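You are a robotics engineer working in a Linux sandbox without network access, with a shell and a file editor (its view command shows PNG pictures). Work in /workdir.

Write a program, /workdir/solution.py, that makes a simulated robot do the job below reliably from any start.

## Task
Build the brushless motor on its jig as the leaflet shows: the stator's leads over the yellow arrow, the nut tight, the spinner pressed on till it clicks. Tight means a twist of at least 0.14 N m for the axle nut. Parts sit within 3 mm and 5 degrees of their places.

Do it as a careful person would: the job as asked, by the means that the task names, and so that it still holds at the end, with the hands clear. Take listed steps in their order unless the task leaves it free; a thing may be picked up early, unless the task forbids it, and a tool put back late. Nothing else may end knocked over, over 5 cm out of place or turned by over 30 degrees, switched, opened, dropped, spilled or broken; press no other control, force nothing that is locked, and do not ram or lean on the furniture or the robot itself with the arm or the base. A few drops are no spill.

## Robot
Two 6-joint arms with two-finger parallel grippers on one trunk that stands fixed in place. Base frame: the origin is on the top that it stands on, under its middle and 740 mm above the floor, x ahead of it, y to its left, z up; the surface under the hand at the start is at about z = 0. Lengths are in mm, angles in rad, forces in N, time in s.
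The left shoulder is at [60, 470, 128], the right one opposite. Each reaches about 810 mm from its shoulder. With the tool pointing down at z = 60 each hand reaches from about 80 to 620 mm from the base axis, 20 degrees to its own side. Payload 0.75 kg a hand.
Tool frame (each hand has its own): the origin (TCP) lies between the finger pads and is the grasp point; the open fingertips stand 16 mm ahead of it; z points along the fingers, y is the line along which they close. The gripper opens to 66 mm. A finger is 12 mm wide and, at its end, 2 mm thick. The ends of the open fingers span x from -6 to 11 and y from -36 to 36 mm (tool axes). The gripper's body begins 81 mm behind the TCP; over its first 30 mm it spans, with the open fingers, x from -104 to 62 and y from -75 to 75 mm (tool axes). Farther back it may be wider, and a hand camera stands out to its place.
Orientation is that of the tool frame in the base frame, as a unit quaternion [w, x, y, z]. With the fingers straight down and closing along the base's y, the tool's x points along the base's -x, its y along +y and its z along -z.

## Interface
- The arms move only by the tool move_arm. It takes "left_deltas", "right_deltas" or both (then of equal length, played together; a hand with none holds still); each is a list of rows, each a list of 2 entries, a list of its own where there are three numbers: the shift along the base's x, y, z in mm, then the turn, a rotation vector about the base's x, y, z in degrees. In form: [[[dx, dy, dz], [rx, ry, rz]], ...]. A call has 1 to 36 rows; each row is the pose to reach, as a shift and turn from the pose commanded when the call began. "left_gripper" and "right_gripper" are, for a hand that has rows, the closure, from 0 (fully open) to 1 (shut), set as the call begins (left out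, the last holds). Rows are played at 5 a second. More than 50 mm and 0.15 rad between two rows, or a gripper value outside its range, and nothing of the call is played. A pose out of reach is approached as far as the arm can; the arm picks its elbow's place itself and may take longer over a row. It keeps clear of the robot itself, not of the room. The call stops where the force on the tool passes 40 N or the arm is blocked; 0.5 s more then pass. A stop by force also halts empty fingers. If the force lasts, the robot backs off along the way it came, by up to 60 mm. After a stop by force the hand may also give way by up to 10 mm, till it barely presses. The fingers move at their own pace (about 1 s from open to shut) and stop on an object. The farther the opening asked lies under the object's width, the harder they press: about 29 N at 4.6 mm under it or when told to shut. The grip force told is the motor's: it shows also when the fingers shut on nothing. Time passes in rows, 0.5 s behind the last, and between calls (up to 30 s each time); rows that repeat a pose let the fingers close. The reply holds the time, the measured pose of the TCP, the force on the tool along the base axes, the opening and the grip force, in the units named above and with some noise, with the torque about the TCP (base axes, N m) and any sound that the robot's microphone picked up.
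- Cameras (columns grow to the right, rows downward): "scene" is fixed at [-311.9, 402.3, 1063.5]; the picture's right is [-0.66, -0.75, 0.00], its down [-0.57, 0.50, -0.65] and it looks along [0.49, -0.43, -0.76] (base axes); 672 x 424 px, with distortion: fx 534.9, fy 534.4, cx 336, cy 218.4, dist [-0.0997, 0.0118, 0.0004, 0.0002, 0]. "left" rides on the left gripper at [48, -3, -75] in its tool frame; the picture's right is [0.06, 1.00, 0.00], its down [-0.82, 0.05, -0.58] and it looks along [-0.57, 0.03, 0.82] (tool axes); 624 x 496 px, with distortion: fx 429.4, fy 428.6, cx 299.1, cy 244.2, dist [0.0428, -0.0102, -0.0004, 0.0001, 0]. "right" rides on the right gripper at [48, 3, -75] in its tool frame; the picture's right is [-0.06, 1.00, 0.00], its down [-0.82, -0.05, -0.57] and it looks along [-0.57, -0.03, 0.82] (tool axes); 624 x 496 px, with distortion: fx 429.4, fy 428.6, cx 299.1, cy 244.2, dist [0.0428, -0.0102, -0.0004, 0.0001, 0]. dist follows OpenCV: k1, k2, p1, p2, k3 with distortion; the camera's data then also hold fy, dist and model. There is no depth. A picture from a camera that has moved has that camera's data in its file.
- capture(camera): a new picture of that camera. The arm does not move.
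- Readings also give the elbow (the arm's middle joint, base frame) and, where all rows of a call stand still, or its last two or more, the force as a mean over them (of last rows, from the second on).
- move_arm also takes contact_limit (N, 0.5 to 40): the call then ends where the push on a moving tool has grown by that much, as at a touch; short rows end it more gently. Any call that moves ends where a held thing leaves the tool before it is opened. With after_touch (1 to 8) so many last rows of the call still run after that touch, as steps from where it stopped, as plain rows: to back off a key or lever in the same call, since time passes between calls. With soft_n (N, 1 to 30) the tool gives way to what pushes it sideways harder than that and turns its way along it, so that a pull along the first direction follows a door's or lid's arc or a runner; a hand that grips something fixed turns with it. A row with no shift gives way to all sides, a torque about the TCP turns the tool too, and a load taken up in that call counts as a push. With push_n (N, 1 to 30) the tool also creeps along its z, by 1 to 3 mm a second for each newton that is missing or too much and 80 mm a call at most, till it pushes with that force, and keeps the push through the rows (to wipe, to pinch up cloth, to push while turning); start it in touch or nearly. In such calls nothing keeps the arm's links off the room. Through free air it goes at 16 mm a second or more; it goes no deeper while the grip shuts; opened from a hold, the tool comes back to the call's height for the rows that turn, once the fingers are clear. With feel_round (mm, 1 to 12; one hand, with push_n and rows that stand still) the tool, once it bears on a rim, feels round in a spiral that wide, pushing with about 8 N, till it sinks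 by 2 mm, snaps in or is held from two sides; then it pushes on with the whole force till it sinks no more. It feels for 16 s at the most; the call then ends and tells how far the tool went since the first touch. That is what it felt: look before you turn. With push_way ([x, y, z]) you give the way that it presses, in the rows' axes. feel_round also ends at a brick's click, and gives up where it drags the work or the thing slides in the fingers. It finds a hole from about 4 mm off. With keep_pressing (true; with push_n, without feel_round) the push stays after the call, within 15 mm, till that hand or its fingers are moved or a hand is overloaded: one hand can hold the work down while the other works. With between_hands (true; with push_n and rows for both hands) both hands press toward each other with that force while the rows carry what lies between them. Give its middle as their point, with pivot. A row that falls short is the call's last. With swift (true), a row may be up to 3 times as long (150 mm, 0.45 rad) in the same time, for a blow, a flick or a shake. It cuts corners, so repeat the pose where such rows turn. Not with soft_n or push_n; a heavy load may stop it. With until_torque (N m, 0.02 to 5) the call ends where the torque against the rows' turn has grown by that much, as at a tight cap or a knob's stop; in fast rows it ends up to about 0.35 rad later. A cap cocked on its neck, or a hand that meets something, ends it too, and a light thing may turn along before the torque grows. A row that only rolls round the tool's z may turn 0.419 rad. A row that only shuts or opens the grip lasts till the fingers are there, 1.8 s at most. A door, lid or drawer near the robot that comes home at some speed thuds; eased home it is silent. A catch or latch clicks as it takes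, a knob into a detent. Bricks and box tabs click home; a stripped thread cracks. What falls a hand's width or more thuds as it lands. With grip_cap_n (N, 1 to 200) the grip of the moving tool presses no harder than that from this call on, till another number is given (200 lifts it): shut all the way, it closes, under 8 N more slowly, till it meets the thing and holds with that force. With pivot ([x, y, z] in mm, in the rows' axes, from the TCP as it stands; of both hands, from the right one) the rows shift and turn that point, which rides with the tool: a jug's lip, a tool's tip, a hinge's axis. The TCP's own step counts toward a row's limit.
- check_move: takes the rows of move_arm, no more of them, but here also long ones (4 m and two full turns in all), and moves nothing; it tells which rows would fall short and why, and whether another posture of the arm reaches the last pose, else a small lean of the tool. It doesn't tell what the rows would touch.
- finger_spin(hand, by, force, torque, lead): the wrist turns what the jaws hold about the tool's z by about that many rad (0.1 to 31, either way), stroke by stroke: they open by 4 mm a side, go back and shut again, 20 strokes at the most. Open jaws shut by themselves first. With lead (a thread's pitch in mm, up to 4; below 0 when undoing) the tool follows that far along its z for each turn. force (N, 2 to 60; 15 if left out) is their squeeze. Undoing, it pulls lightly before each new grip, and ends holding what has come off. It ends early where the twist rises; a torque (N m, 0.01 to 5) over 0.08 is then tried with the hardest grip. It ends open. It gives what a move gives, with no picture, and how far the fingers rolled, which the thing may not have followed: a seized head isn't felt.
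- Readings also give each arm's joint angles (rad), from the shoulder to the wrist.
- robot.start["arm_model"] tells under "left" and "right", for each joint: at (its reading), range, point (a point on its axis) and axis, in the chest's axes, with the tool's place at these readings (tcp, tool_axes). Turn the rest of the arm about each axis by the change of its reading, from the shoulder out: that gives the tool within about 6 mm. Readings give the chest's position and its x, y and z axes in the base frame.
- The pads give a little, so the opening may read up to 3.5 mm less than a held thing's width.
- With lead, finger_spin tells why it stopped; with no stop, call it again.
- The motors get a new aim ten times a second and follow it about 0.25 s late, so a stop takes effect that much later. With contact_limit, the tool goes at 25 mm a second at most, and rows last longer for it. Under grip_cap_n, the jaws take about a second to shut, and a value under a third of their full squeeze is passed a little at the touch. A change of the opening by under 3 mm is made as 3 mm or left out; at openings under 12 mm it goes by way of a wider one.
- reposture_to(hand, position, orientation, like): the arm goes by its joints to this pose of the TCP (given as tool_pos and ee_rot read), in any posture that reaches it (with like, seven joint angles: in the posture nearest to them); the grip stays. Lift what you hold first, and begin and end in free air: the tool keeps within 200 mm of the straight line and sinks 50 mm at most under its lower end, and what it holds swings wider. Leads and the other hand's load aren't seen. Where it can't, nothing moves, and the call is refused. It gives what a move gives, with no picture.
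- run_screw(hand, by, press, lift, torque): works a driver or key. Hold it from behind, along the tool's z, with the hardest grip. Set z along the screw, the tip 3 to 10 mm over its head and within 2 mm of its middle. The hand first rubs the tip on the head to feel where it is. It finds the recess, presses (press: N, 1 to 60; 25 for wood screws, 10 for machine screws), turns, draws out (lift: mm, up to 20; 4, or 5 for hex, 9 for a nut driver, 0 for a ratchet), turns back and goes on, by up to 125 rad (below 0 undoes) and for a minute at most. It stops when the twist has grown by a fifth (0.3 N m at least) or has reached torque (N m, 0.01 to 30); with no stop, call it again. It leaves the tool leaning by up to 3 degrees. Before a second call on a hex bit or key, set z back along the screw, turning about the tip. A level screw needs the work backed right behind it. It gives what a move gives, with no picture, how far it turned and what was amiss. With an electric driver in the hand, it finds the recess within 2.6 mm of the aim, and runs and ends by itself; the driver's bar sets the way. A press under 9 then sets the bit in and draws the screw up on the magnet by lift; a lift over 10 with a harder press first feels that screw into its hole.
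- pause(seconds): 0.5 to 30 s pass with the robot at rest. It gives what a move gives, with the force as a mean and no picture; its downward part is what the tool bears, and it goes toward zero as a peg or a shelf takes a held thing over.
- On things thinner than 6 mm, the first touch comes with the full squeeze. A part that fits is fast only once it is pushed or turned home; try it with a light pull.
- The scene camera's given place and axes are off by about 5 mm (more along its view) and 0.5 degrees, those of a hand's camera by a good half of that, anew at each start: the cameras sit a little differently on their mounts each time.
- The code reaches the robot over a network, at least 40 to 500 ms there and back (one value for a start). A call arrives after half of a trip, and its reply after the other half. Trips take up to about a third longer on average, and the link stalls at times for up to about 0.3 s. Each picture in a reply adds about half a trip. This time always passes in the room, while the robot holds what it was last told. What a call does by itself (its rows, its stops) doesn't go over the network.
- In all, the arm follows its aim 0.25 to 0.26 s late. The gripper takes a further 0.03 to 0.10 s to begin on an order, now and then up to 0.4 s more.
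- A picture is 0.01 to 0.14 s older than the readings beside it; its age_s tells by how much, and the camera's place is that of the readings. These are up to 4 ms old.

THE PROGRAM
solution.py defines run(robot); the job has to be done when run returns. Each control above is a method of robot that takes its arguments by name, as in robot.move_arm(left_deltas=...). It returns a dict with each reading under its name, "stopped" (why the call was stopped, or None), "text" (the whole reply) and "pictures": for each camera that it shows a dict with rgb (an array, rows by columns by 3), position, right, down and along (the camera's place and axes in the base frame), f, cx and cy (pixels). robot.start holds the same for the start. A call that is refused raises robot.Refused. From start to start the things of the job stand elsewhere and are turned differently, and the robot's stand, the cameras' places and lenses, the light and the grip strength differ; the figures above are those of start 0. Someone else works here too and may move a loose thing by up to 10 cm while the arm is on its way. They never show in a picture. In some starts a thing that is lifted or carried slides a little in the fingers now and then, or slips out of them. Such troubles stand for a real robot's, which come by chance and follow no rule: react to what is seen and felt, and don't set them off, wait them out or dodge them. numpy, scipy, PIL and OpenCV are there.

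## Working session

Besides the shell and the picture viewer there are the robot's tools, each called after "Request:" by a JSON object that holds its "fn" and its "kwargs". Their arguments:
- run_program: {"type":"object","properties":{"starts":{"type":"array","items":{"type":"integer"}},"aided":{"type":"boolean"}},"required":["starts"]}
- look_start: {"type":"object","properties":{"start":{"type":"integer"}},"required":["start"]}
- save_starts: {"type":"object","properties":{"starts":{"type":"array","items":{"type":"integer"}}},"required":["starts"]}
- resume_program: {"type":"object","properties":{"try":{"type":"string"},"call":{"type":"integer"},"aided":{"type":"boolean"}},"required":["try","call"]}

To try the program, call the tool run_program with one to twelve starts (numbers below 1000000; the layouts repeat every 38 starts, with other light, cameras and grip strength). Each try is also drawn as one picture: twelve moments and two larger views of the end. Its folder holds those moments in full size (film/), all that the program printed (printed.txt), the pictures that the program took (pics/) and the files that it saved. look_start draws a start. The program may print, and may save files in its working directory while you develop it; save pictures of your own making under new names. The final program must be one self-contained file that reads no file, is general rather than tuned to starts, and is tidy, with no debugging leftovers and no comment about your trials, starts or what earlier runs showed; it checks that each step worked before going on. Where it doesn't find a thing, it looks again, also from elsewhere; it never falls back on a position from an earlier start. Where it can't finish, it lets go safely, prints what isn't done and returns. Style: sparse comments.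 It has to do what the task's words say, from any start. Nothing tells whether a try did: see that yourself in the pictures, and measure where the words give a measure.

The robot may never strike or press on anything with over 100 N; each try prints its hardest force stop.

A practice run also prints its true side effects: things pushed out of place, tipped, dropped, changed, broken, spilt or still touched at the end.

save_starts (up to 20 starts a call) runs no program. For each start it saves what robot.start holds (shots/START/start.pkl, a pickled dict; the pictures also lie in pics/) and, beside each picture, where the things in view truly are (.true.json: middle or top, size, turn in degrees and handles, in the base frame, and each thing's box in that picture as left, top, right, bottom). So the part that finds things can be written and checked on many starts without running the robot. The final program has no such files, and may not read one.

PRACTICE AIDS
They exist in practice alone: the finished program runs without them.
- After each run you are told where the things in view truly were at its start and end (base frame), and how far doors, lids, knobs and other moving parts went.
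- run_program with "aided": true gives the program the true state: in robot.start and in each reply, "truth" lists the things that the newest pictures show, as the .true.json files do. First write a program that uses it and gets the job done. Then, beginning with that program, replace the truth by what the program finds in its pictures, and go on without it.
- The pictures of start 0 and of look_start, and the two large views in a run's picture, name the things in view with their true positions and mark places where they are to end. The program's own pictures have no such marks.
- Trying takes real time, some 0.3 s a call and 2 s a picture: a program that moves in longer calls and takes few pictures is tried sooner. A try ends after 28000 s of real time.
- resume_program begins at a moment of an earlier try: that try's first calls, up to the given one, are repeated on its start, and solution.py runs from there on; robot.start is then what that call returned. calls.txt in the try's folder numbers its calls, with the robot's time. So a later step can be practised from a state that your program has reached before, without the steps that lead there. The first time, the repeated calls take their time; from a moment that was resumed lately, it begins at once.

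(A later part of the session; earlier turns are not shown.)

```bash
cd /workdir && cat src/40_parts.py src/50_hand.py
```

```text
# ---------------------------------------------------------------- the parts
# A part's frame lies in the middle of its foot, with z along its bore.

def stator_coils():
    ends, sides = [], []
    for angle in (np.arange(12) + 0.5) * np.pi / 6:
        u, v = heading(angle), heading(angle + np.pi / 2)
        ends.append(line(u * 20.9 - 2 * v, u * 20.9 + 2 * v, 2, u, COPPER))
        ends.append(line(u * 13.75 - 2 * v + Z * 0.3, u * 13.75 + 2 * v + Z * 0.3, 2, -u, COPPER))
        for side in (v, -v):
            sides.append(line(u * 16 + side * 3.44, u * 19 + side * 3.44, 2, side, COPPER))
    return np.concatenate(ends), np.concatenate(sides)


COIL_ENDS, COIL_SIDES = stator_coils()
LEADS = np.concatenate([line((26, 5.77, 2.66), (35, 5.77, 2.66), 8, Y, BLUE),
                        line((26, -5.77, 2.66), (35, -5.77, 2.66), 8, -Y, RED)])


def either_end(eye, height, face, side=None):
    """The edges of a face, on whichever end shows; from the side, those of an outline too."""
    elevation = unit(eye - Z * height / 2)[2]
    face = face + np.outer([height * (elevation > 0), 0, 0, 0], Z)
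    edges = [face[:len(face) * (abs(elevation) > 0.25)]]
    return np.concatenate(edges + ([outline(side, ANY, eye)] if side and abs(elevation) < 0.5 else []))


def stator_shape(eye):
    coils = np.concatenate([COIL_ENDS, turned_away(COIL_SIDES, eye - Z * 18)])
    leads = LEADS[~behind(LEADS[:, 0], eye, 23.5, 0, 18)] if abs(unit(eye)[2]) > 0.5 else LEADS[:0]
    return np.concatenate([either_end(eye, 17.7, coils, [(23, 2), (23, 16)]), leads])


def bearing_shape(eye):
    return either_end(eye, 8, np.concatenate([arc(11.23, 0, 36, RED), bore(7.48, 0, 24, RED)]), [(13, 0), (13, 8)])


def spacer_shape(eye):
    return np.concatenate([outline([(8, 0), (8, 8.6)], BRASS, eye, 1.5),
                           either_end(eye, 8.6, turned_away(bore(5.2, 0, 20, BRASS), eye))])


def bell_shape(eye):
    if unit(eye - Z * 20)[2] < 0.45:
        band = arc(28.24, 14.5, 60, BLUE)
        band = band[(unit(eye - band[:, 0]) * band[:, 2]).sum(1) > 0.2]
        band[:, 2] = -Z
        return np.concatenate([band, stepped_outline([(28.24, 0, 19.2), (16.47, 19.2, 41)], ANY, eye, 3)])
    ring = arc(28.24, 19.2, 48, BLUE)
    return np.concatenate([ring[~behind(ring[:, 0], eye, 18, 19.2, 41)], bore(8.31, 41, 24, ANY),
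                           turned_away(arc(16.47, 41, 36, ANY), eye, 0.05), flanks(16.47, 27, 38, 4, ANY, eye)])


def collar_shape(eye):
    return np.concatenate([stepped_outline([(7, 0, 3.3), (11.02, 3.3, 10)], RED, eye),
                           either_end(eye, 10, turned_away(bore(5.31, 0, 20, RED), eye))])


def nut_shape(eye):
    edges = outline([(12.03, 0), (12.03, 12.5)], DARK, eye)
    edges[abs(edges[:, 0, 2] - 12.5 * (eye[2] > 6)) < 0.1, 3] = ANY  # The face that shows may glint.
    return edges


SPINNER_PROFILE = [(19.8, 0), (19.5, 18.5), (18.1, 29.5), (13.3, 41.2), (6, 48.7), (0.5, 51.3)]


def spinner_shape(eye):
    edges = outline(SPINNER_PROFILE, ANY, eye, 2.5)
    return np.concatenate([edges, arc(16.8, 0, 36, DARK)]) if eye[2] < -25 else edges


PAD = 3.6  # The middle of the finger pads lies this far toward the camera from the tool's axis.
PADS = np.array([PAD, 0, 12])


class Part:
    """waist is the width that the fingers grip, tips how far over its foot they end, seat its foot's height."""

    def __init__(self, name, shape, radius, height, waist, tips, seat):
        self.name, self.shape, self.radius, self.height = name, shape, radius, height
        self.waist, self.tips, self.seat = waist, tips, seat
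        self.middle, self.lying = Z * height / 2, np.pi / 2
        self.bulk, self.profile = [(radius, 0, height)], [(radius, 0), (radius, height)]

    def breadth(self, grasp):
        if abs(grasp[2, 1]) > 0.7:
            return self.height
        return 2 * self.radius if self is BELL and apply(grasp, PADS)[2] < 18 else self.waist

    def resting(self, R):
        """The pose with these axes that has its lowest point at z = 0 and its middle over the origin."""
        depth = max(r * norm(R[2, :2]) - (z - self.height / 2) * R[2, 2] for r, z in self.profile)
        return pose(R, Z * depth) @ shift(-self.middle)


STATOR = Part("stator", stator_shape, 23.5, 18, 46, 6.5, 25.4)
LOWER_BEARING = Part("lower bearing", bearing_shape, 13, 8, 26, 2.5, 43)
SPACER = Part("spacer", spacer_shape, 8, 9, 16, 2.5, 51)
UPPER_BEARING = Part("upper bearing", bearing_shape, 13, 8, 26, 2.5, 60)
BELL = Part("rotor bell", bell_shape, 28.3, 41, 33, 25, 29.4)
COLLAR = Part("collar", collar_shape, 11, 10, 22, 4.2, 68.4)
NUT = Part("nut", nut_shape, 12.2, 13, 24, 3, 79)
SPINNER = Part("spinner", spinner_shape, 19.8, 51.3, 39, 7, 65)
BELL.bulk, BELL.profile = [(28.3, 0, 20), (16.5, 20, 41)], [(28.3, 0), (28.3, 20), (16.5, 41)]
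BELL.lying = 2.08
SPINNER.profile = SPINNER_PROFILE
PARTS = [STATOR, LOWER_BEARING, SPACER, UPPER_BEARING, BELL, COLLAR, NUT, SPINNER]
PLAIN = (SPACER, COLLAR, NUT)  # Their outlines hardly tell a lean.


def turned(T, part, angle):
    """A part's pose after a turn about the vertical through its middle."""
    middle = apply(T, part.middle)
    return pose(rot(Z * angle), middle) @ shift(-middle) @ T


def spun(T, count=24):
    return np.array([T @ pose(rot(Z * 2 * np.pi * k / count)) for k in range(count)])


def overturned(T, height):
    """A pose turned upside down about a level of its own."""
    return T @ pose(rot(X * np.pi), Z * 2 * height)


def is_lying(T):
    return abs(T[2, 2]) < 0.75


def is_tumbled(part, T):
    """Whether a part has to be turned before it can go on the axle; the spinner is turned on the way."""
    return part is not SPINNER and (is_lying(T) or T[2, 2] < 0)


def lead_signal(picture, T):
    """How plainly the blue, yellow and red leads show where a stator at T has them."""
    along, across, lead = np.meshgrid([27, 29.5, 32, 34.5, 36.5], [-1.5, 0, 1.5], [3.85, 0, -3.85])
    pixels = picture.project(np.stack([along, across + lead, 0 * along + 2.66 + np.sign(T[2, 2])], -1), T)
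    blue, yellow, red = np.moveaxis(sample(picture.rgb, pixels), 2, 0)
    signal = np.minimum((blue - yellow) @ BLUE, (red - yellow) @ RED) / (yellow.mean(-1) + 20)
    return np.sort(signal * picture.shows(pixels).all(-1), 1)[:, -2].max()


def by_leads(pictures, T, doubt=0.3):
    """Which of a stator's like poses its leads show; T itself unless another is plainly better."""
    poses = np.concatenate([spun(T, 12), spun(overturned(T, 8.85), 12)])
    signals = np.array([max(lead_signal(picture, S) for picture in pictures) for S in poses])
    return poses[signals.argmax()] if signals.max() > signals[0] + doubt else T


def which_way_up(picture, part, T):
    """The pose of a standing nut or collar, whose underside shows by the shade in its bore."""
    level, radii, limit = (6.25, (2, 9), 0.4) if part is NUT else (6.65, (6.4, 9.3), 0.88)
    up, down = sorted([T, overturned(T, level)], key=tilt)
    inner, outer = (sample(picture.rgb, picture.project(arc(r, part.height, 24, ANY)[:, 0], up)) for r in radii)
    return down if np.percentile((inner / (outer + 0.1))[:, 0], 20) < limit else up


def leeway(part, T, sideways, rise, lean):
    """How far a fit may stray from T, in the part's axes."""
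    if part in PLAIN and not is_lying(T):
        lean = 0.015
    return [*norm(T[:3, :3].T * [sideways, sideways, rise]), lean, lean, 0.15 if part is STATOR else 1e-3]


def recognise(picture, part, T, span, rise, lean):
    """The best fit of a part within span mm sideways of T; its height and lean may be about so far off."""
    slack = leeway(part, T, 4, rise, lean)
    angles = (0, 0.16, -0.16) if part in (STATOR, SPINNER) or is_lying(T) else [0]

    def best(kept, guesses):
        slid = [best_shift(picture, part.shape, turned(S, part, angle), span)[1] for S in guesses for angle in angles]
        return best_fit(Fit([picture], part.shape, S, slack, (7, 5, 3, 2, 2)) for S in [kept, *slid])

    fit = best(T, [T])
    if fit.quality < 0.8 and (lean > 0.1 or part not in PLAIN):
        other = best(fit.pose, [nudged(T, [0, 0, 0, *heading(k * np.pi / 3) * 1.2 * lean]) for k in range(6)])
        fit = other if other.score > fit.score + 0.08 * (part in PLAIN) else fit
    if part in PLAIN and 0.03 < tilt(fit.pose) < 0.6 and lean > 0.1:
        level = pose(swing(fit.pose[:3, 2], Z) @ fit.pose[:3, :3], apply(fit.pose, part.middle) - part.middle)
        other = best(level, [level])
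        fit = other if other.score > fit.score - 0.04 else fit
    if part is STATOR:
        return Fit([picture], part.shape, by_leads([picture], fit.pose), slack, (3, 2, 2))
    fit.pose = pose(swing(T[:3, 2], fit.pose[:3, 2]) @ T[:3, :3], fit.pose[:3, 3])
    return fit


# ---------------------------------------------------------------- an arm

JOINTS = [0, 1, 3, 4, 5, 6]
LAST_RESORT = 50  # The cost of a move that is never planned for, but made if nothing else is left.
DEAD_BAND = np.array([3.5, 11, 10, 3.5, 4.5, 6]) / 1000
# Joint offsets, sag, the camera's seat (shift, turn) and the shoulder's seat (shift, tilt).
FLAWS = np.array([0.05] * 6 + [0.02] * 6 + [1, 1, 1] + [0.006] * 3 + [15, 15, 3, 0.003, 0.003])


class Chain:
    def __init__(self, start, side):
        model, chest = start["arm_model"][side], np.array(start["chest position"])
        self.rest = np.array(model["at"])[JOINTS]
        self.low, self.high = np.array(model["range"])[JOINTS].T
        self.high[0] = 1.39  # Turned farther inward, the arm would meet the trunk.
        self.points = np.array(model["point"])[JOINTS] + chest
        self.axes = unit(np.array(model["axis"])[JOINTS])
        self.tip = pose(orthonormal(np.array(model["tool_axes"]).T), model["tcp"] + chest)
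        self.shoulder = self.points[1]
        straight, J = self.solve(np.r_[self.rest[:3], 0, 0, 0])
        self.signs = np.sign((straight[:3, :3].T @ J[3:])[[2, 1, 2], [3, 4, 5]])

    def solve(self, q):
        """The tool's pose and Jacobian."""
        R, t, axes, points = np.eye(3), np.zeros(3), [], []
        for axis, point, turn in zip(self.axes, self.points, q - self.rest):
            axes.append(R @ axis)
            points.append(R @ point + t)
            R = R @ rot(axis * turn)
            t = points[-1] - R @ point
        T = pose(R, t) @ self.tip
        return T, np.r_[np.cross(axes, T[:3, 3] - points).T, np.array(axes).T]

    def forward(self, q):
        return self.solve(q)[0]

    def refine(self, T, q):
        for _ in range(8):
            now, J = self.solve(q)
            miss = np.r_[T[:3, 3] - now[:3, 3], rotvec(T[:3, :3] @ now[:3, :3].T)]
            step = np.linalg.lstsq(J, miss, rcond=1e-6)[0]
            q = q + step / max(1, abs(step).max() / 0.3)
            if abs(step).max() < 1e-4:
                break
        return q

    def inverse(self, T):
        """Joints for a pose, with the elbow up and the wrist bent down; None if out of reach."""
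        elbow, wrist = self.points[2], self.points[4]
        upper, fore = norm(elbow - self.shoulder), norm(wrist - elbow)
        goal = apply(T @ inv(self.tip), wrist) - self.shoulder
        if not 130 < norm(goal) < upper + fore - 7 or self.off_base(T) < 180:
            return None

        def angles(v):
            d = norm(v)
            lift = np.arcsin(v[2] / d) + np.arccos((upper ** 2 + d * d - fore ** 2) / (2 * upper * d))
            bend = np.arccos((upper ** 2 + fore ** 2 - d * d) / (2 * upper * fore))
            return np.array([azimuth(v) * self.axes[0, 2], -lift, -bend])

        q = self.rest.copy()
        q[:3] += angles(goal) - angles(wrist - self.shoulder)
        q[0] = wrap(q[0])
        q[3:] = 0
        R = self.forward(q)[:3, :3].T @ T[:3, :3]
        q[3:] = np.arctan2(R[1, 2], R[0, 2]), np.arccos(np.clip(R[2, 2], -1, 1)), np.arctan2(R[2, 1], -R[2, 0])
        q[3:] *= self.signs
        if (q < self.low + 0.05).any() or (q > self.high - 0.05).any() or not self.tucked_in(q, 8):
            return None
        return q

    def tucked_in(self, q, margin=0):
        """Whether the elbow keeps off any wall beside or behind the arm."""
        turns = q - self.rest
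        elbow = rot(self.axes[0] * turns[0]) @ rot(self.axes[1] * turns[1]) @ (self.points[2] - self.shoulder)
        return elbow[1] * np.sign(self.shoulder[1]) < 70 - margin and elbow[0] > margin - 180

    def off_base(self, T):
        return norm(apply(T, -Z * 90) - self.shoulder + Z * 78)

    def strain(self, q):
        """A cost that grows as the wrist straightens, and is high where no room is left for corrections."""
        if q is None:
            return np.inf
        if (q[4] < 0.3 or q[2] < 0.65 or (q < self.low + 0.13).any() or (q > self.high - 0.09).any()
                or self.off_base(self.forward(q)) < 190):
            return LAST_RESORT
        return 10 * max(0, 0.75 - q[4]) ** 2


def finger_shape(width):
    edges = []
    for s in (-1, 1):
        y = s * (width / 2 + 0.1)
        edges += [line((7.2, y, 16), (0.1, y, 16), 6, -s * Y, DARK),
                  line((-1.73, y, 14), (-9.75, y, -34), 14, -s * Y - X, DARK),
                  line((9.03, y + 2.05 * s, 14.5), (11.78, y + 6.67 * s, 2), 10, X + Z, DARK)]
    return lambda eye: np.concatenate(edges)


class Hand:
    """One arm. Its poses are true ones: the readings corrected by what its camera saw of the jig."""

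    def __init__(self, robot, side):
        self.robot, self.side = robot, side
        self.chain = Chain(robot.start, side)
        self.bias, self.first, self.pairs, self.sounds = np.zeros(3), np.eye(3), [], ""
        self.note(robot.start)
        self.first = self.read[:3, :3]
        # The hand starts out told to point straight down, and sags a little from there.
        sag = rotvec(DOWN @ self.first.T) * (slant(self.read) < 0.05)
        self.aim = self.q + DEAD_BAND * (np.linalg.pinv(self.chain.solve(self.q)[1][3:5] * DEAD_BAND) @ sag[:2])
        self.lag = np.array([-DEAD_BAND, DEAD_BAND])
        self.mount = inv(self.read) @ Picture(robot.start["pictures"][side]).told
        self.seat = self.mount
        self.flaws = np.zeros(len(FLAWS))
        self.sights = []
        self.part = self.held = None

    def note(self, reply):
        self.reply = reply
        w, *xyz = reply[self.side + "_ee_rot"]
        self.read = pose(Rotation.from_quat([*xyz, w]).as_matrix(), reply[self.side + "_tool_pos"])
        unbiased = shift(self.bias - self.read[:3, :3] @ self.first.T @ self.bias) @ self.read
        self.q = self.chain.refine(unbiased, np.array(reply[self.side + "_joint angles"])[JOINTS])
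        self.width = reply[self.side + "_width"]
        self.force = np.array(reply[self.side + "_wrist_force"])
        self.moment = reply[self.side + "_moment"][2]
        self.sounds += str(reply.get("heard", ""))

    def camera(self, q, flaws=None):
        f = self.flaws if flaws is None else flaws
        load = -self.chain.solve(q)[1][2] / 400
        base = pose(rot([f[21], f[22], 0]), f[18:21])
        return base @ self.chain.forward(q + f[:6] + f[6:12] * load) @ nudged(self.seat, f[12:18])

    def tool(self, q=None):
        return self.camera(self.q if q is None else q) @ inv(self.seat)

    def joints(self, T):
        read = T
        for _ in range(3):
            q = self.chain.inverse(read)
            if q is None:
                return None
            read = T @ inv(self.tool(q)) @ self.chain.forward(q)
        return self.chain.inverse(read)

    def look(self):
        picture = Picture(self.robot.capture(camera=self.side)["pictures"][self.side])
        tool = picture.told @ inv(self.mount)
        # The camera's and the tool's readings differ by a constant shift.
        self.pairs.append(np.c_[np.eye(3) - self.read[:3, :3] @ self.first.T, tool[:3, 3] - self.read[:3, 3]])
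        rows = np.concatenate(self.pairs + [0.3 * np.eye(3, 4)])
        self.bias = np.linalg.lstsq(rows[:, :3], rows[:, 3], rcond=None)[0]
        self.q = picture.q = self.chain.refine(tool, self.q)
        picture.pose = self.camera(picture.q)
        corners = np.array([[8.7, 0, 16], [-1.4, 0, 16], [8.7, 1.5, 16], [-12.5, 0, -50], [20, 20, -35],
                            [20, 70, -35], [-12.5, 70, -50]]) + Y * self.width / 2
        for s in (-1, 1):
            picture.hide(picture.lens(apply(inv(self.seat), corners * [1, s, 1])))
        return picture

    def find_fingers(self, pictures):
        """Learns where the camera really sits from where it sees the open fingers."""
        views = [copy.copy(picture) for picture in pictures]
        for view in views:
            view.pose, view.free = np.eye(4), np.ones_like(view.free)
        fits = [Fit(views, finger_shape(66), inv(self.mount), [3, 3, 4, 0.007, 0.007, 0.007], (14, 8, 4, 2, 2),
                    inv(self.mount) @ shift([x, y, 0])) for x in (-3, 3) for y in (-4, 0, 4)]
        best = best_fit(fits)
        if best.quality > 0.6:
            self.seat = inv(best.pose)
        return best.quality > 0.6

    def learn(self, picture=None, jig=None, fit=None):
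        """Works out the arm's flaws, with a new sight of the jig if there is one."""
        if picture:
            play = np.diag([0.25] * 3 + [0.0012] * 3) ** 2
            spread = 4 * np.linalg.inv(fit.info + 1e-6 * np.eye(6)) + play
            weight = np.linalg.inv(np.linalg.cholesky(spread))
            self.sights.append((picture.q, inv(picture.pose) @ fit.pose, jig, weight))

        def misses(z):
            seen = [weight @ offset(T, inv(self.camera(q, z * FLAWS)) @ jig) for q, T, jig, weight in self.sights]
            return np.concatenate([z, *seen])

        self.flaws = FLAWS * least_squares(misses, self.flaws / FLAWS, method="lm", ftol=1e-4, xtol=1e-4).x

    def rows(self, aims):
        start, turn, rows = self.chain.forward(self.aim), np.zeros(3), []
        for T in map(self.chain.forward, aims):
            short = rotvec(T[:3, :3] @ start[:3, :3].T)
            turn = min((short, short - 2 * np.pi * unit(short)), key=lambda v: norm(v - turn))
            rows.append([(T[:3, 3] - start[:3, 3]).round(3).tolist(), np.degrees(turn).round(4).tolist()])
        return rows

    def allowed(self, path):
        """Whether the robot can follow a path of joint poses without meeting itself."""
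        picks = np.unique(np.linspace(0, len(path) - 1, 30).round().astype(int))
        try:
            reply = self.robot.check_move(**{self.side + "_deltas": self.rows(np.array(path)[picks])})
        except self.robot.Refused:
            return False
        return not any("fall short" in key for key in reply)

    def play(self, aims, **options):
        """Sends joint aims as rows; tells whether they were all played."""
        self.note(self.robot.move_arm(**{self.side + "_deltas": self.rows(aims)}, **options))
        done = not self.reply["stopped"] and not any("out of reach" in key for key in self.reply)
        self.aim = np.array(aims[-1] if done else self.q)
        if self.part and (self.width < self.part.waist - 8 or "left the tool" in str(self.reply["stopped"])):
            part, self.part = self.part, None
            raise Trouble(f"the {part.name} slipped out of the hand")
        return done

    def roll(self, end, step=0.148, **options):
        """Turns the last joint alone."""
        angles = np.linspace(self.aim[5], end, int(abs(end - self.aim[5]) / step) + 2)[1:]
        aims = [np.r_[self.aim[:5], angle] for angle in angles]
        return all(self.play(aims[first:first + 36], **options) for first in range(0, len(aims), 36))

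    def eased(self):
        """The lead over the joints that leaves none of them about to slip."""
        return np.clip(self.aim - self.q, *(self.lag + [[1], [-1]] * DEAD_BAND * 0.6))

    def is_pushed(self):
        """Whether the force reading is more than the joints' friction explains."""
        return norm(self.force) > 26 or self.force[2] > 12

    def grip(self, width, **options):
        self.play([self.q + self.eased()] * 2, **{self.side + "_gripper": float(np.clip(1 - width / 66, 0, 1))}, **options)

    def between(self, a, b, step=28):
        """Joint poses that lead from one to another in rows of allowed length."""
        poses = [self.chain.forward(a + (b - a) * k / 4) for k in range(5)]
        moves = np.array([offset(A, B) for A, B in zip(poses, poses[1:])])
        count = int(4 * max(norm(moves[:, :3]).max() / step, norm(moves[:, 3:]).max() / 0.1)) + 1
        return [a + (b - a) * k / count for k in range(1, count + 1)]

    def straight(self, A, B, step=6):
        """Joint poses along a straight line; None if part of it is out of reach."""
        move = offset(A, B)
        count = int(max(norm(move[:3]) / step, norm(move[3:]) / 0.05)) + 1
        path = [self.joints(nudged(A, move * k / count)) for k in range(1, count + 1)]
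        if any(q is None for q in path) or abs(np.diff([path[0], *path], axis=0)).max() > 0.3:
            return None
        return path

    def slide(self, T, step=6, **options):
        path = self.straight(self.tool(), T, step)
        if path is None or abs(path[0] - self.q).max() > 0.3:
            return False
        return self.follow(path, **options)

    def follow(self, path, **options):
        """Goes through joint poses, leading each joint by the lag that its friction causes."""
        path = np.array([self.q, *path])
        ways = np.clip(np.diff(path, axis=0) / 0.001, -1, 1)
        aims = path[1:] + self.lag.mean(0) + ways * (self.lag[1] - self.lag[0]) / 2
        for first in range(0, len(aims), 30):
            if not self.play(aims[first:first + 30], **options):
                return False
        for j in np.flatnonzero((abs(ways[-1]) == 1) & (abs(path[-1] - path[-5:][0]) > 0.006)):
            self.lag[:, j] += 0.6 * (self.aim[j] - self.q[j] - self.lag[int(ways[-1, j] > 0), j])
        return True

    def settle(self, T, sideways=0.5, upright=1.0, angle=0.015, point=(0, 0, 0), tries=14):
        """Nudges the sticking joints till the tool, or a point on it, is where T puts it."""
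        scale = np.array([sideways, sideways, upright, angle, angle, 1.5 * angle])
        for _ in range(tries):
            now = self.tool()
            miss = np.r_[apply(T, point) - apply(now, point), rotvec(T[:3, :3] @ now[:3, :3].T)] / scale
            if max(norm(miss[:2]), abs(miss[2]), norm(miss[3:5]), abs(miss[5])) < 1:
                return True
            J = self.chain.solve(self.q)[1]
            J[:3] += np.cross(J[3:].T, now[:3, :3] @ point).T
            step = cheapest_step(J / scale[:, None], miss)
            step /= max(1, abs(step).max() / 0.03)
            way, before = (step > 0).astype(int), self.q
            lead = np.where(step == 0, self.eased(), self.lag[way, range(6)])
            if not self.play([before + step + lead]) or self.is_pushed():
                return False
            for j in np.flatnonzero(step):
                change = self.aim[j] - self.q[j] - self.lag[way[j], j]
                if abs(self.q[j] - before[j]) < 0.001:
                    change = np.sign(step[j]) * max(0.001, 0.2 * DEAD_BAND[j], 0.6 * abs(step[j]))
                else:
                    change *= 0.6
                self.lag[way[j], j] += change
                self.lag[1 - way[j], j] += 0.4 * change
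            half = np.clip((self.lag[1] - self.lag[0]) / 2, 0.6 * DEAD_BAND, 1.6 * DEAD_BAND)
            self.lag = self.lag.mean(0) + [-half, half]
        return False


def cheapest_step(J, miss):
    """The joint step that best removes a miss, moving few joints, as each lands with some scatter."""
    best = (np.inf, None)
    for choice in range(1, 64):
        used = (choice >> np.arange(6)) % 2 == 1
        step = np.zeros(6)
        step[used] = np.linalg.lstsq(J[:, used], miss, rcond=None)[0]
        scatter = np.where(abs(step) > 0.003, 0.0015, 0.0025) * used
        cost = ((miss - J @ step) ** 2).sum() + ((J * scatter) ** 2).sum()
        if cost < best[0]:
            best = (cost, step)
    return best[1]
```

```bash
cd /workdir && cat src/60_room.py src/62_scene.py src/63_search.py
```

```text
# ---------------------------------------------------------------- keeping clear

RIGHT_SHOULDER = np.array([60, -470])
BOARD_TOP, BOARD_HALF = 12.0, np.array([90, 95])
# The pegs on the two boards, as (x, y, radius, top).
STATOR_PEGS = [(-55, -55, 7, 26), (50, -55, 7, 26), (50, 40, 5, 26), (-35, 40, 16.5, 16.5), (-35, 40, 9, 27)]
ROTOR_PEGS = [(-45, -55, 5, 25), (50, -55, 3.5, 17)]


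class Solid:
    """A box, or a cylinder along z, between two corners in some frame."""

    def __init__(self, T, low, high, turned=False):
        low, high = np.array(low, float), np.array(high, float)
        self.into, self.half, self.turned = inv(T @ shift((low + high) / 2)), (high - low) / 2, turned

    def cover(self, picture):
        """Hides this solid in a picture."""
        points = lattice(-self.half, self.half, max(20, self.half.max() / 6))
        if self.turned:
            points[:, :2] *= np.minimum(1, self.half[0] / (norm(points[:, :2]) + 1e-9))[:, None]
        seen = apply(inv(self.into @ picture.pose), points)
        if (seen[:, 2] > 10).any():
            picture.hide(picture.lens(seen[seen[:, 2] > 10]))

    def distance(self, points):
        local = abs(apply(self.into, points))
        gaps = local - self.half
        if self.turned:
            gaps = np.stack([norm(local[..., :2]) - self.half[0], gaps[..., 2]], -1)
        return norm(np.maximum(gaps, 0)) + np.minimum(gaps.max(-1), 0)


def cylinder(T, radius, low, high):
    return Solid(T, (-radius, -radius, low), (radius, radius, high), True)


def part_solids(part, T):
    leads = [Solid(T, (20, -6, 0), (44, 6, 5))] if part is STATOR else []
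    return [cylinder(T, *size) for size in part.bulk] + leads


@functools.lru_cache
def gripper_balls(width):
    """Balls (x, y, z, radius) that cover the gripper, in the tool's frame."""
    balls = []
    for depth in (0, 3, 7, 12, 18, 25, 33, 42, 52, 63, 74):
        front, thick = 8.7 + 0.22 * depth + max(0, depth - 40) * 0.7, 1.8 + 0.37 * min(depth, 55)
        points = lattice((-1.4 - 0.167 * depth, 0, 0), (front, thick, 0), 5 + depth / 5)
        for s in (-1, 1):
            balls.append(np.c_[(points + [0, width / 2, 16 - depth]) * [1, s, 1], np.full(len(points), depth / 25)])
    for low, high, step in [((-22, -72, -108), (29, 72, -84), 19), ((32, -12, -93), (60, 12, -70), 14),
                            ((-103, -24, -152), (-20, 24, -103), 25)]:
        points = lattice(low, high, step)
        balls.append(np.c_[points, np.full(len(points), 8)])
    balls.append([[0, 0, z, 48] for z in (-150, -180, -210)])
    return np.concatenate(balls)


def load_balls(part, held):
    rings = [arc(r, z, 12, ANY)[:, 0] for r in (part.radius, part.radius / 2) for z in (0, part.height / 2)]
    points = np.concatenate(rings + [[Z * part.height]] + ([[X * 33, X * 44]] if part is STATOR else []))
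    return np.c_[apply(held, points), np.zeros(len(points))]


class Room:
    """What stands about, as lists of solids under names."""

    def __init__(self):
        base = np.eye(4)
        self.tops = {}
        self.solids = {
            "table": [Solid(base, (-2000, -2000, -100), (2000, 2000, 0))],
            "robot": [cylinder(base, 60, 0, 600)]
            + [cylinder(shift([60, y, 0]), r, 0, z) for y in (-470, 470) for r, z in ((105, 22), (65, 150))]}

    def set_jig(self, T, stack):
        self.tops["jig"] = (T, (50, 60), JIG_TOP + 2)
        self.solids["jig"] = [Solid(T, (-50, -60, 0), (50, 60, JIG_TOP)), cylinder(T, 42, 0, 26)]
        self.solids["axle"] = [cylinder(T, *size) for size in [(9.8, 20, BOSS_TOP), (5, 20, AXLE_TOP), *stack]]
        if stack:
            self.solids["axle"].append(Solid(T, (-44, -6, STATOR.seat), (-20, 6, STATOR.seat + 5)))

    def set_leaflet(self, T):
        self.solids["leaflet"] = [Solid(T, (-3, -212, -4), (12, 212, 300)),
                                  Solid(T @ inv(LEAFLET_LEAN), (90, -212, 0), (195, 212, 130))]

    def set_walls(self, front, right):
        self.solids["walls"] = [Solid(np.eye(4), (-2000, -2000, 0), (2000, right, 2000)),
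                                Solid(np.eye(4), (front, -2000, 0), (2000, 2000, 2000))]

    def add_board(self, T):
        self.tops[len(self.tops)] = (T, BOARD_HALF, BOARD_TOP)
        self.solids.setdefault("boards", []).append(Solid(T, (*-BOARD_HALF, 0), (*BOARD_HALF, BOARD_TOP)))
        self.solids.setdefault("rails", []).append(Solid(T, (-90, 87, 0), (90, 95, 34)))

    def add_pegs(self, T, pegs):
        self.solids.setdefault("pegs", []).extend(cylinder(T @ shift([x, y, 0]), r, 0, z) for x, y, r, z in pegs)

    def cover(self, picture, names):
        for name in names:
            for solid in self.solids.get(name, []):
                solid.cover(picture)

    def ground(self, points, margin=0):
        """The height of what lies under points; NaN within a margin of a step."""
        heights = np.zeros(np.shape(points)[:-1])
        for T, half, top in self.tops.values():
            outside = (abs(apply(inv(T), points)[..., :2]) - half).max(-1)
            heights += np.where(abs(outside) < margin, np.nan, top * (outside < 0))
        return heights

    def grounded(self, part, T, eye):
        """A part's pose, moved along the line of sight till it no longer sinks into what it lies on."""
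        middle = apply(T, part.middle)
        sunk = self.ground(middle) + apply(part.resting(T[:3, :3]), part.middle)[2] - middle[2]
        return shift((eye - middle) / (eye - middle)[2] * (sunk if 0 < sunk < 7 else 0)) @ T

    def gaps(self, poses, balls, skip=()):
        """The gap to each solid at each pose."""
        poses = np.reshape(poses, (-1, 4, 4))
        points = balls[:, :3] @ poses[:, :3, :3].transpose(0, 2, 1) + poses[:, None, :3, 3]
        solids = [solid for name, group in self.solids.items() if name not in skip for solid in group]
        return np.array([(solid.distance(points) - balls[:, 3]).min(1) for solid in solids]).T

    def crowding(self, poses, balls, skip=(), room=8):
        """A cost for each pose that grows as things come near, and is infinite where they touch."""
        gaps = self.gaps(poses, balls, skip)
        return np.where(gaps.min(1) < 0.3, np.inf, (np.maximum(1 - gaps / room, 0) ** 2).sum(1))


# ---------------------------------------------------------------- finding the fixtures

def by_arrow(picture, T):
    """Which of the four like turns of the jig's cross its arrow shows."""
    def yellowness(S):
        arrow, beside = (sample(picture.rgb, picture.project([[-41, y, JIG_TOP] for y in ys], S)).mean(0)
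                         for ys in ((-1, 0, 1), (-11, 11)))
        return (beside - arrow) @ BLUE
    return max(spun(T, 4), key=yellowness)


def find_jig(picture):
    """The jig's pose in the scene picture; None if it does not show."""
    spots = [spot_jig(picture, P, 60, np.arange(9) * np.pi / 18, [1]) for P in lattice((180, -300, 0), (420, 60, 0), 120)]
    fit = best_fit(Fit([picture], jig_shape(), S, [5, 5, 0.01, 1e-4, 1e-4, 0.1], (3, 2, 2))
                    for T, _ in sorted(spots, key=lambda spot: -spot[1])[:6] for S in spun(T, 4))
    say("jig", fit.hits, fit.quality) #dev
    return fit.pose if fit.quality > 0.5 else None


# The leaflet's frame lies in the middle of its lower edge, with z up its face.
LEAFLET_LEAN = pose(rot(Y * 0.52), Z * 4)
LEAFLET = np.concatenate([line((0, -205, 0), (0, 205, 0), 40, -Z, WHITE),
                          line((0, -205, 297), (0, 205, 297), 30, Z, WHITE)]
                         + [line((0, 210 * s, 5), (0, 210 * s, 292), 25, Y * s, WHITE) for s in (-1, 1)])


def find_leaflet(picture, jig):
    score, T = highest(best_shift(picture, lambda eye: LEAFLET, pose(rot(Z * yaw), jig[:3, 3] + P) @ LEAFLET_LEAN, 40)
                       for P in lattice((120, -160, 0), (280, 160, 0), 80) for yaw in np.arange(-0.3, 0.31, 0.03))
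    say("leaflet", score) #dev
    return Fit([picture], lambda eye: LEAFLET, T, [8, 8, 1, 0.003, 0.005, 0.02], (4, 3, 2)).pose


PLAN = np.stack(np.meshgrid(np.arange(0, 800, 2.0), np.arange(-800, 400, 2.0), BOARD_TOP, indexing="ij"), -1)[:, :, 0]


def wood_plan(pictures):
    """A plan of the table: 1 where things are the colour of wood, -1 where not, 0 where unseen."""
    layers = []
    for picture in pictures:
        warmth = cv2.GaussianBlur(picture.rgb @ np.float32(WOOD) / (picture.rgb.mean(2) + 20), (0, 0), 1.5)
        pixels, rays = picture.project(PLAN), picture.eye - PLAN
        seen = picture.shows(pixels) & (rays[..., 2] > 0.5 * norm(rays))
        layers.append((sample(warmth, pixels), seen / norm(rays) ** 2))
    values = np.concatenate([warmth[weight > 0] for warmth, weight in layers])
    table = np.percentile(values, 30)
    votes = sum(np.clip((warmth - table - 0.2) / 0.1, -1, 1) * weight for warmth, weight in layers)
    return np.float32(votes / (sum(weight for _, weight in layers) + 1e-9))


def table_reach(plan, positions):
    """Where along a plan's rows the table ends; the first position if it cannot be seen to."""
    steps = (plan[4:] - plan[:-4] > 1.3).sum(1)
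    return positions[steps.argmax() + 2 if steps.max() > 25 else 0]


def board_shape(eye):
    """A board's outline; its rail runs along +y."""
    edges = []
    for out, reach, length, top in ((X, 90, 80, 12), (-X, 90, 80, 12), (-Y, 95, 85, 12), (Y, 95, 85, 34)):
        middle, along = out * reach + Z * top * (eye @ out < reach), np.cross(Z, out) * length
        edges.append(line(middle - along, middle + along, 24, out, WOOD))
    return np.concatenate(edges + [line((-85, 87, 34), (85, 87, 34), 24, -Y, ANY)])


def find_boards(pictures, plan):
    a, b = np.meshgrid(*[np.arange(-150, 151, 2.0)] * 2, indexing="ij")
    yaws, matches = np.arange(30) * np.pi / 60, []
    for yaw in yaws:
        size = np.maximum(abs(a * np.cos(yaw) + b * np.sin(yaw)), abs(b * np.cos(yaw) - a * np.sin(yaw)))
        pattern = np.float32((size < 92) * (0.3 + (size > 78)) - 1.0 * (size > 96) * (size < 110))
        matches.append(cv2.filter2D(plan, -1, pattern / abs(pattern).sum(), borderType=cv2.BORDER_CONSTANT))
    matches, boards = np.array(matches), []
    for _ in range(2):
        k, i, j = np.unravel_index(matches.argmax(), matches.shape)
        T = pose(rot(Z * yaws[k]), PLAN[i, j] * [1, 1, 0])
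        views = [picture for picture in pictures if norm((picture.eye - T[:3, 3])[:2]) < 280]
        fits = [Fit(views, board_shape, S, [6, 6, 1, 0.005, 0.005, 0.05], (12, 8, 5, 3, 3)) for S in spun(T, 4)]
        say("board", matches.max(), [(f.hits, round(float(f.quality), 2)) for f in fits]) #dev
        if matches.max() > 0.45:
            boards.append(best_fit(fits).pose)
        matches[:, norm(PLAN - PLAN[i, j]) < 160] = 0
    return boards


# ---------------------------------------------------------------- finding the parts

def tipped(angle, count):
    return [rot(heading(2 * np.pi * k / count) * angle) for k in range(count)]


def usual_rests(part):
    if part is SPINNER:
        return tipped(np.pi / 2, 16)
    return [rot(Z * yaw) for yaw in ((0, 0.17, 0.35) if part is STATOR else (0,))]


def odd_rests(part):
    if part is SPINNER:
        return [np.eye(3)] + tipped(2.0, 16)
    return [lean @ R for lean in tipped(0.3, 6) for R in usual_rests(part)]


def tumbled_rests(part):
    if part is SPINNER:
        return []
    ends_alike = part not in (BELL, COLLAR)
    lying = tipped(part.lying, 16)[:8 if ends_alike else 16]
    return [R @ S for R in lying for S in usual_rests(part)] + [rot(X * np.pi)] * (part is BELL)


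def best_views(pictures, point, radius, count):
    """The pictures that show a place best."""
    ranked = []
    for picture in pictures:
        ray = picture.eye - point
        shown = picture.shows(picture.project(point + radius * heading(np.arange(8) * np.pi / 4))).mean()
        if shown > 0.6 and ray[2] > 0.55 * norm(ray):
            ranked.append((shown ** 2 * ray[2] / norm(ray) ** 2, picture))
    return [picture for _, picture in sorted(ranked, key=lambda view: -view[0])[:count]]


def is_plain(picture, point, span):
    pixels = picture.project(point + lattice((-span, -span, 0), (span, span, 0), 2))
    return (abs(sample(np.abs(picture.slopes(ANY)), pixels)) * picture.shows(pixels) > 5).sum() < 12


def is_vacant(room, part, T):
    middle = np.array([[*apply(T, part.middle), 0]])
    return room.gaps(np.eye(4), middle, ["table", "boards", "rails", "pegs", "jig", part]).min() > 0.3 * part.height


def scan(pictures, room, part, rests, tiles):
    """The likeliest poses of a part among tiles of the table, apart from each other and from known things."""
    coarse = {picture: picture.reduced(2) if part is SPINNER else picture for picture in pictures}
    found = []
    for P in tiles:
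        P = P + Z * room.ground(P)
        for picture in best_views(pictures, P, 25, 3):
            if not is_plain(picture, P + Z * 10, 40):
                found += [(*best_shift(coarse[picture], part.shape, shift(P) @ T, 36), picture) for T in rests]
    found.sort(key=lambda candidate: -candidate[0])
    reaches = (8, 5, 3, 2) if part is SPINNER else (4, 3, 2)
    fits = (Fit([picture], part.shape, T, leeway(part, T, 5, 6, 0.15), reaches)
            for score, T, picture in found if score > 0.12 and is_vacant(room, part, T))
    chosen = []
    for fit in sorted(itertools.islice(fits, 40 + 10 * len(rests)), key=lambda fit: -fit.score):
        if all(norm(apply(fit.pose - T, part.middle)) > 18 for T in chosen):
            chosen.append(fit.pose)
    return chosen[:6]


def confirm(pictures, part, T):
    """How well a part near T shows in the pictures together, and its pose."""
    views = best_views(pictures, apply(T, part.middle), part.radius, 4)
    if not views:
        return 0, T
    starts = [T, best_fit(recognise(picture, part, T, 10, 6, 0.15) for picture in views).pose]
    ray = unit(views[0].eye - T[:3, 3])
    T = best_fit(Fit(views, part.shape, shift(ray * step) @ S, leeway(part, T, 8, 8, 0.15), (6, 4, 3, 2))
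                 for S in starts for step in (-9, 0, 9, 18)).pose
    if part is STATOR:
        T = by_leads(views, T, 0)
    fits = [Fit([picture], part.shape, T, leeway(part, T, 1.5, 1, 0.01), (4, 3, 2)) for picture in views]
    return sum(fit.hits for fit in fits) / (sum(fit.visible for fit in fits) + 20), T


def find_part(pictures, room, part, tiles, mistaken, dropped):
    """The best score and pose for a part; places where it was sought in vain count for less."""
    found = [(0, None)]
    for rests, doubt in ((usual_rests, 0), (odd_rests, 0.06), (tumbled_rests, 0.06))[:2 + dropped]:
        for T in scan(pictures, room, part, [part.resting(R) for R in rests(part)], tiles):
            score, T = confirm(pictures, part, T)
            if is_vacant(room, part, T):
                found.append((score - doubt - 0.15 * sum(norm(T[:3, 3] - P) < 20 for P in mistaken), T))
        if highest(found)[0] > 0.7:
            break
    say("find", part.name, [(round(float(v), 2), apply(T, part.middle).round()) for v, T in sorted(found[1:], key=lambda f: -f[0])[:3]]) #dev
    return highest(found)


def on_axle(pictures, part, seat):
    """The best fit of a part anywhere on the axle; the pictures are posed in the jig's frame."""
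    top = seat[2, 3] + part.height
    views = [picture.without(np.eye(4), 5, top + 3, AXLE_TOP) if top < AXLE_TOP - 3 else picture for picture in pictures]
    slack = leeway(part, seat, 1.5, 3, 0.05)
    fit = Fit(views, part.shape, seat, slack, (6, 4, 3, 2, 2))
    if fit.quality < 0.75:
        starts = [recognise(view, part, shift(Z * up) @ seat, 4, 5, 0.2).pose for view in views for up in (6, 15, 28)]
        fit = best_fit([fit] + [Fit(views, part.shape, T, slack, (5, 3, 2, 2)) for T in starts if norm(T[:2, 3]) < 8])
    if part is STATOR:
        fit.pose = by_leads(views, fit.pose)
    return fit
```

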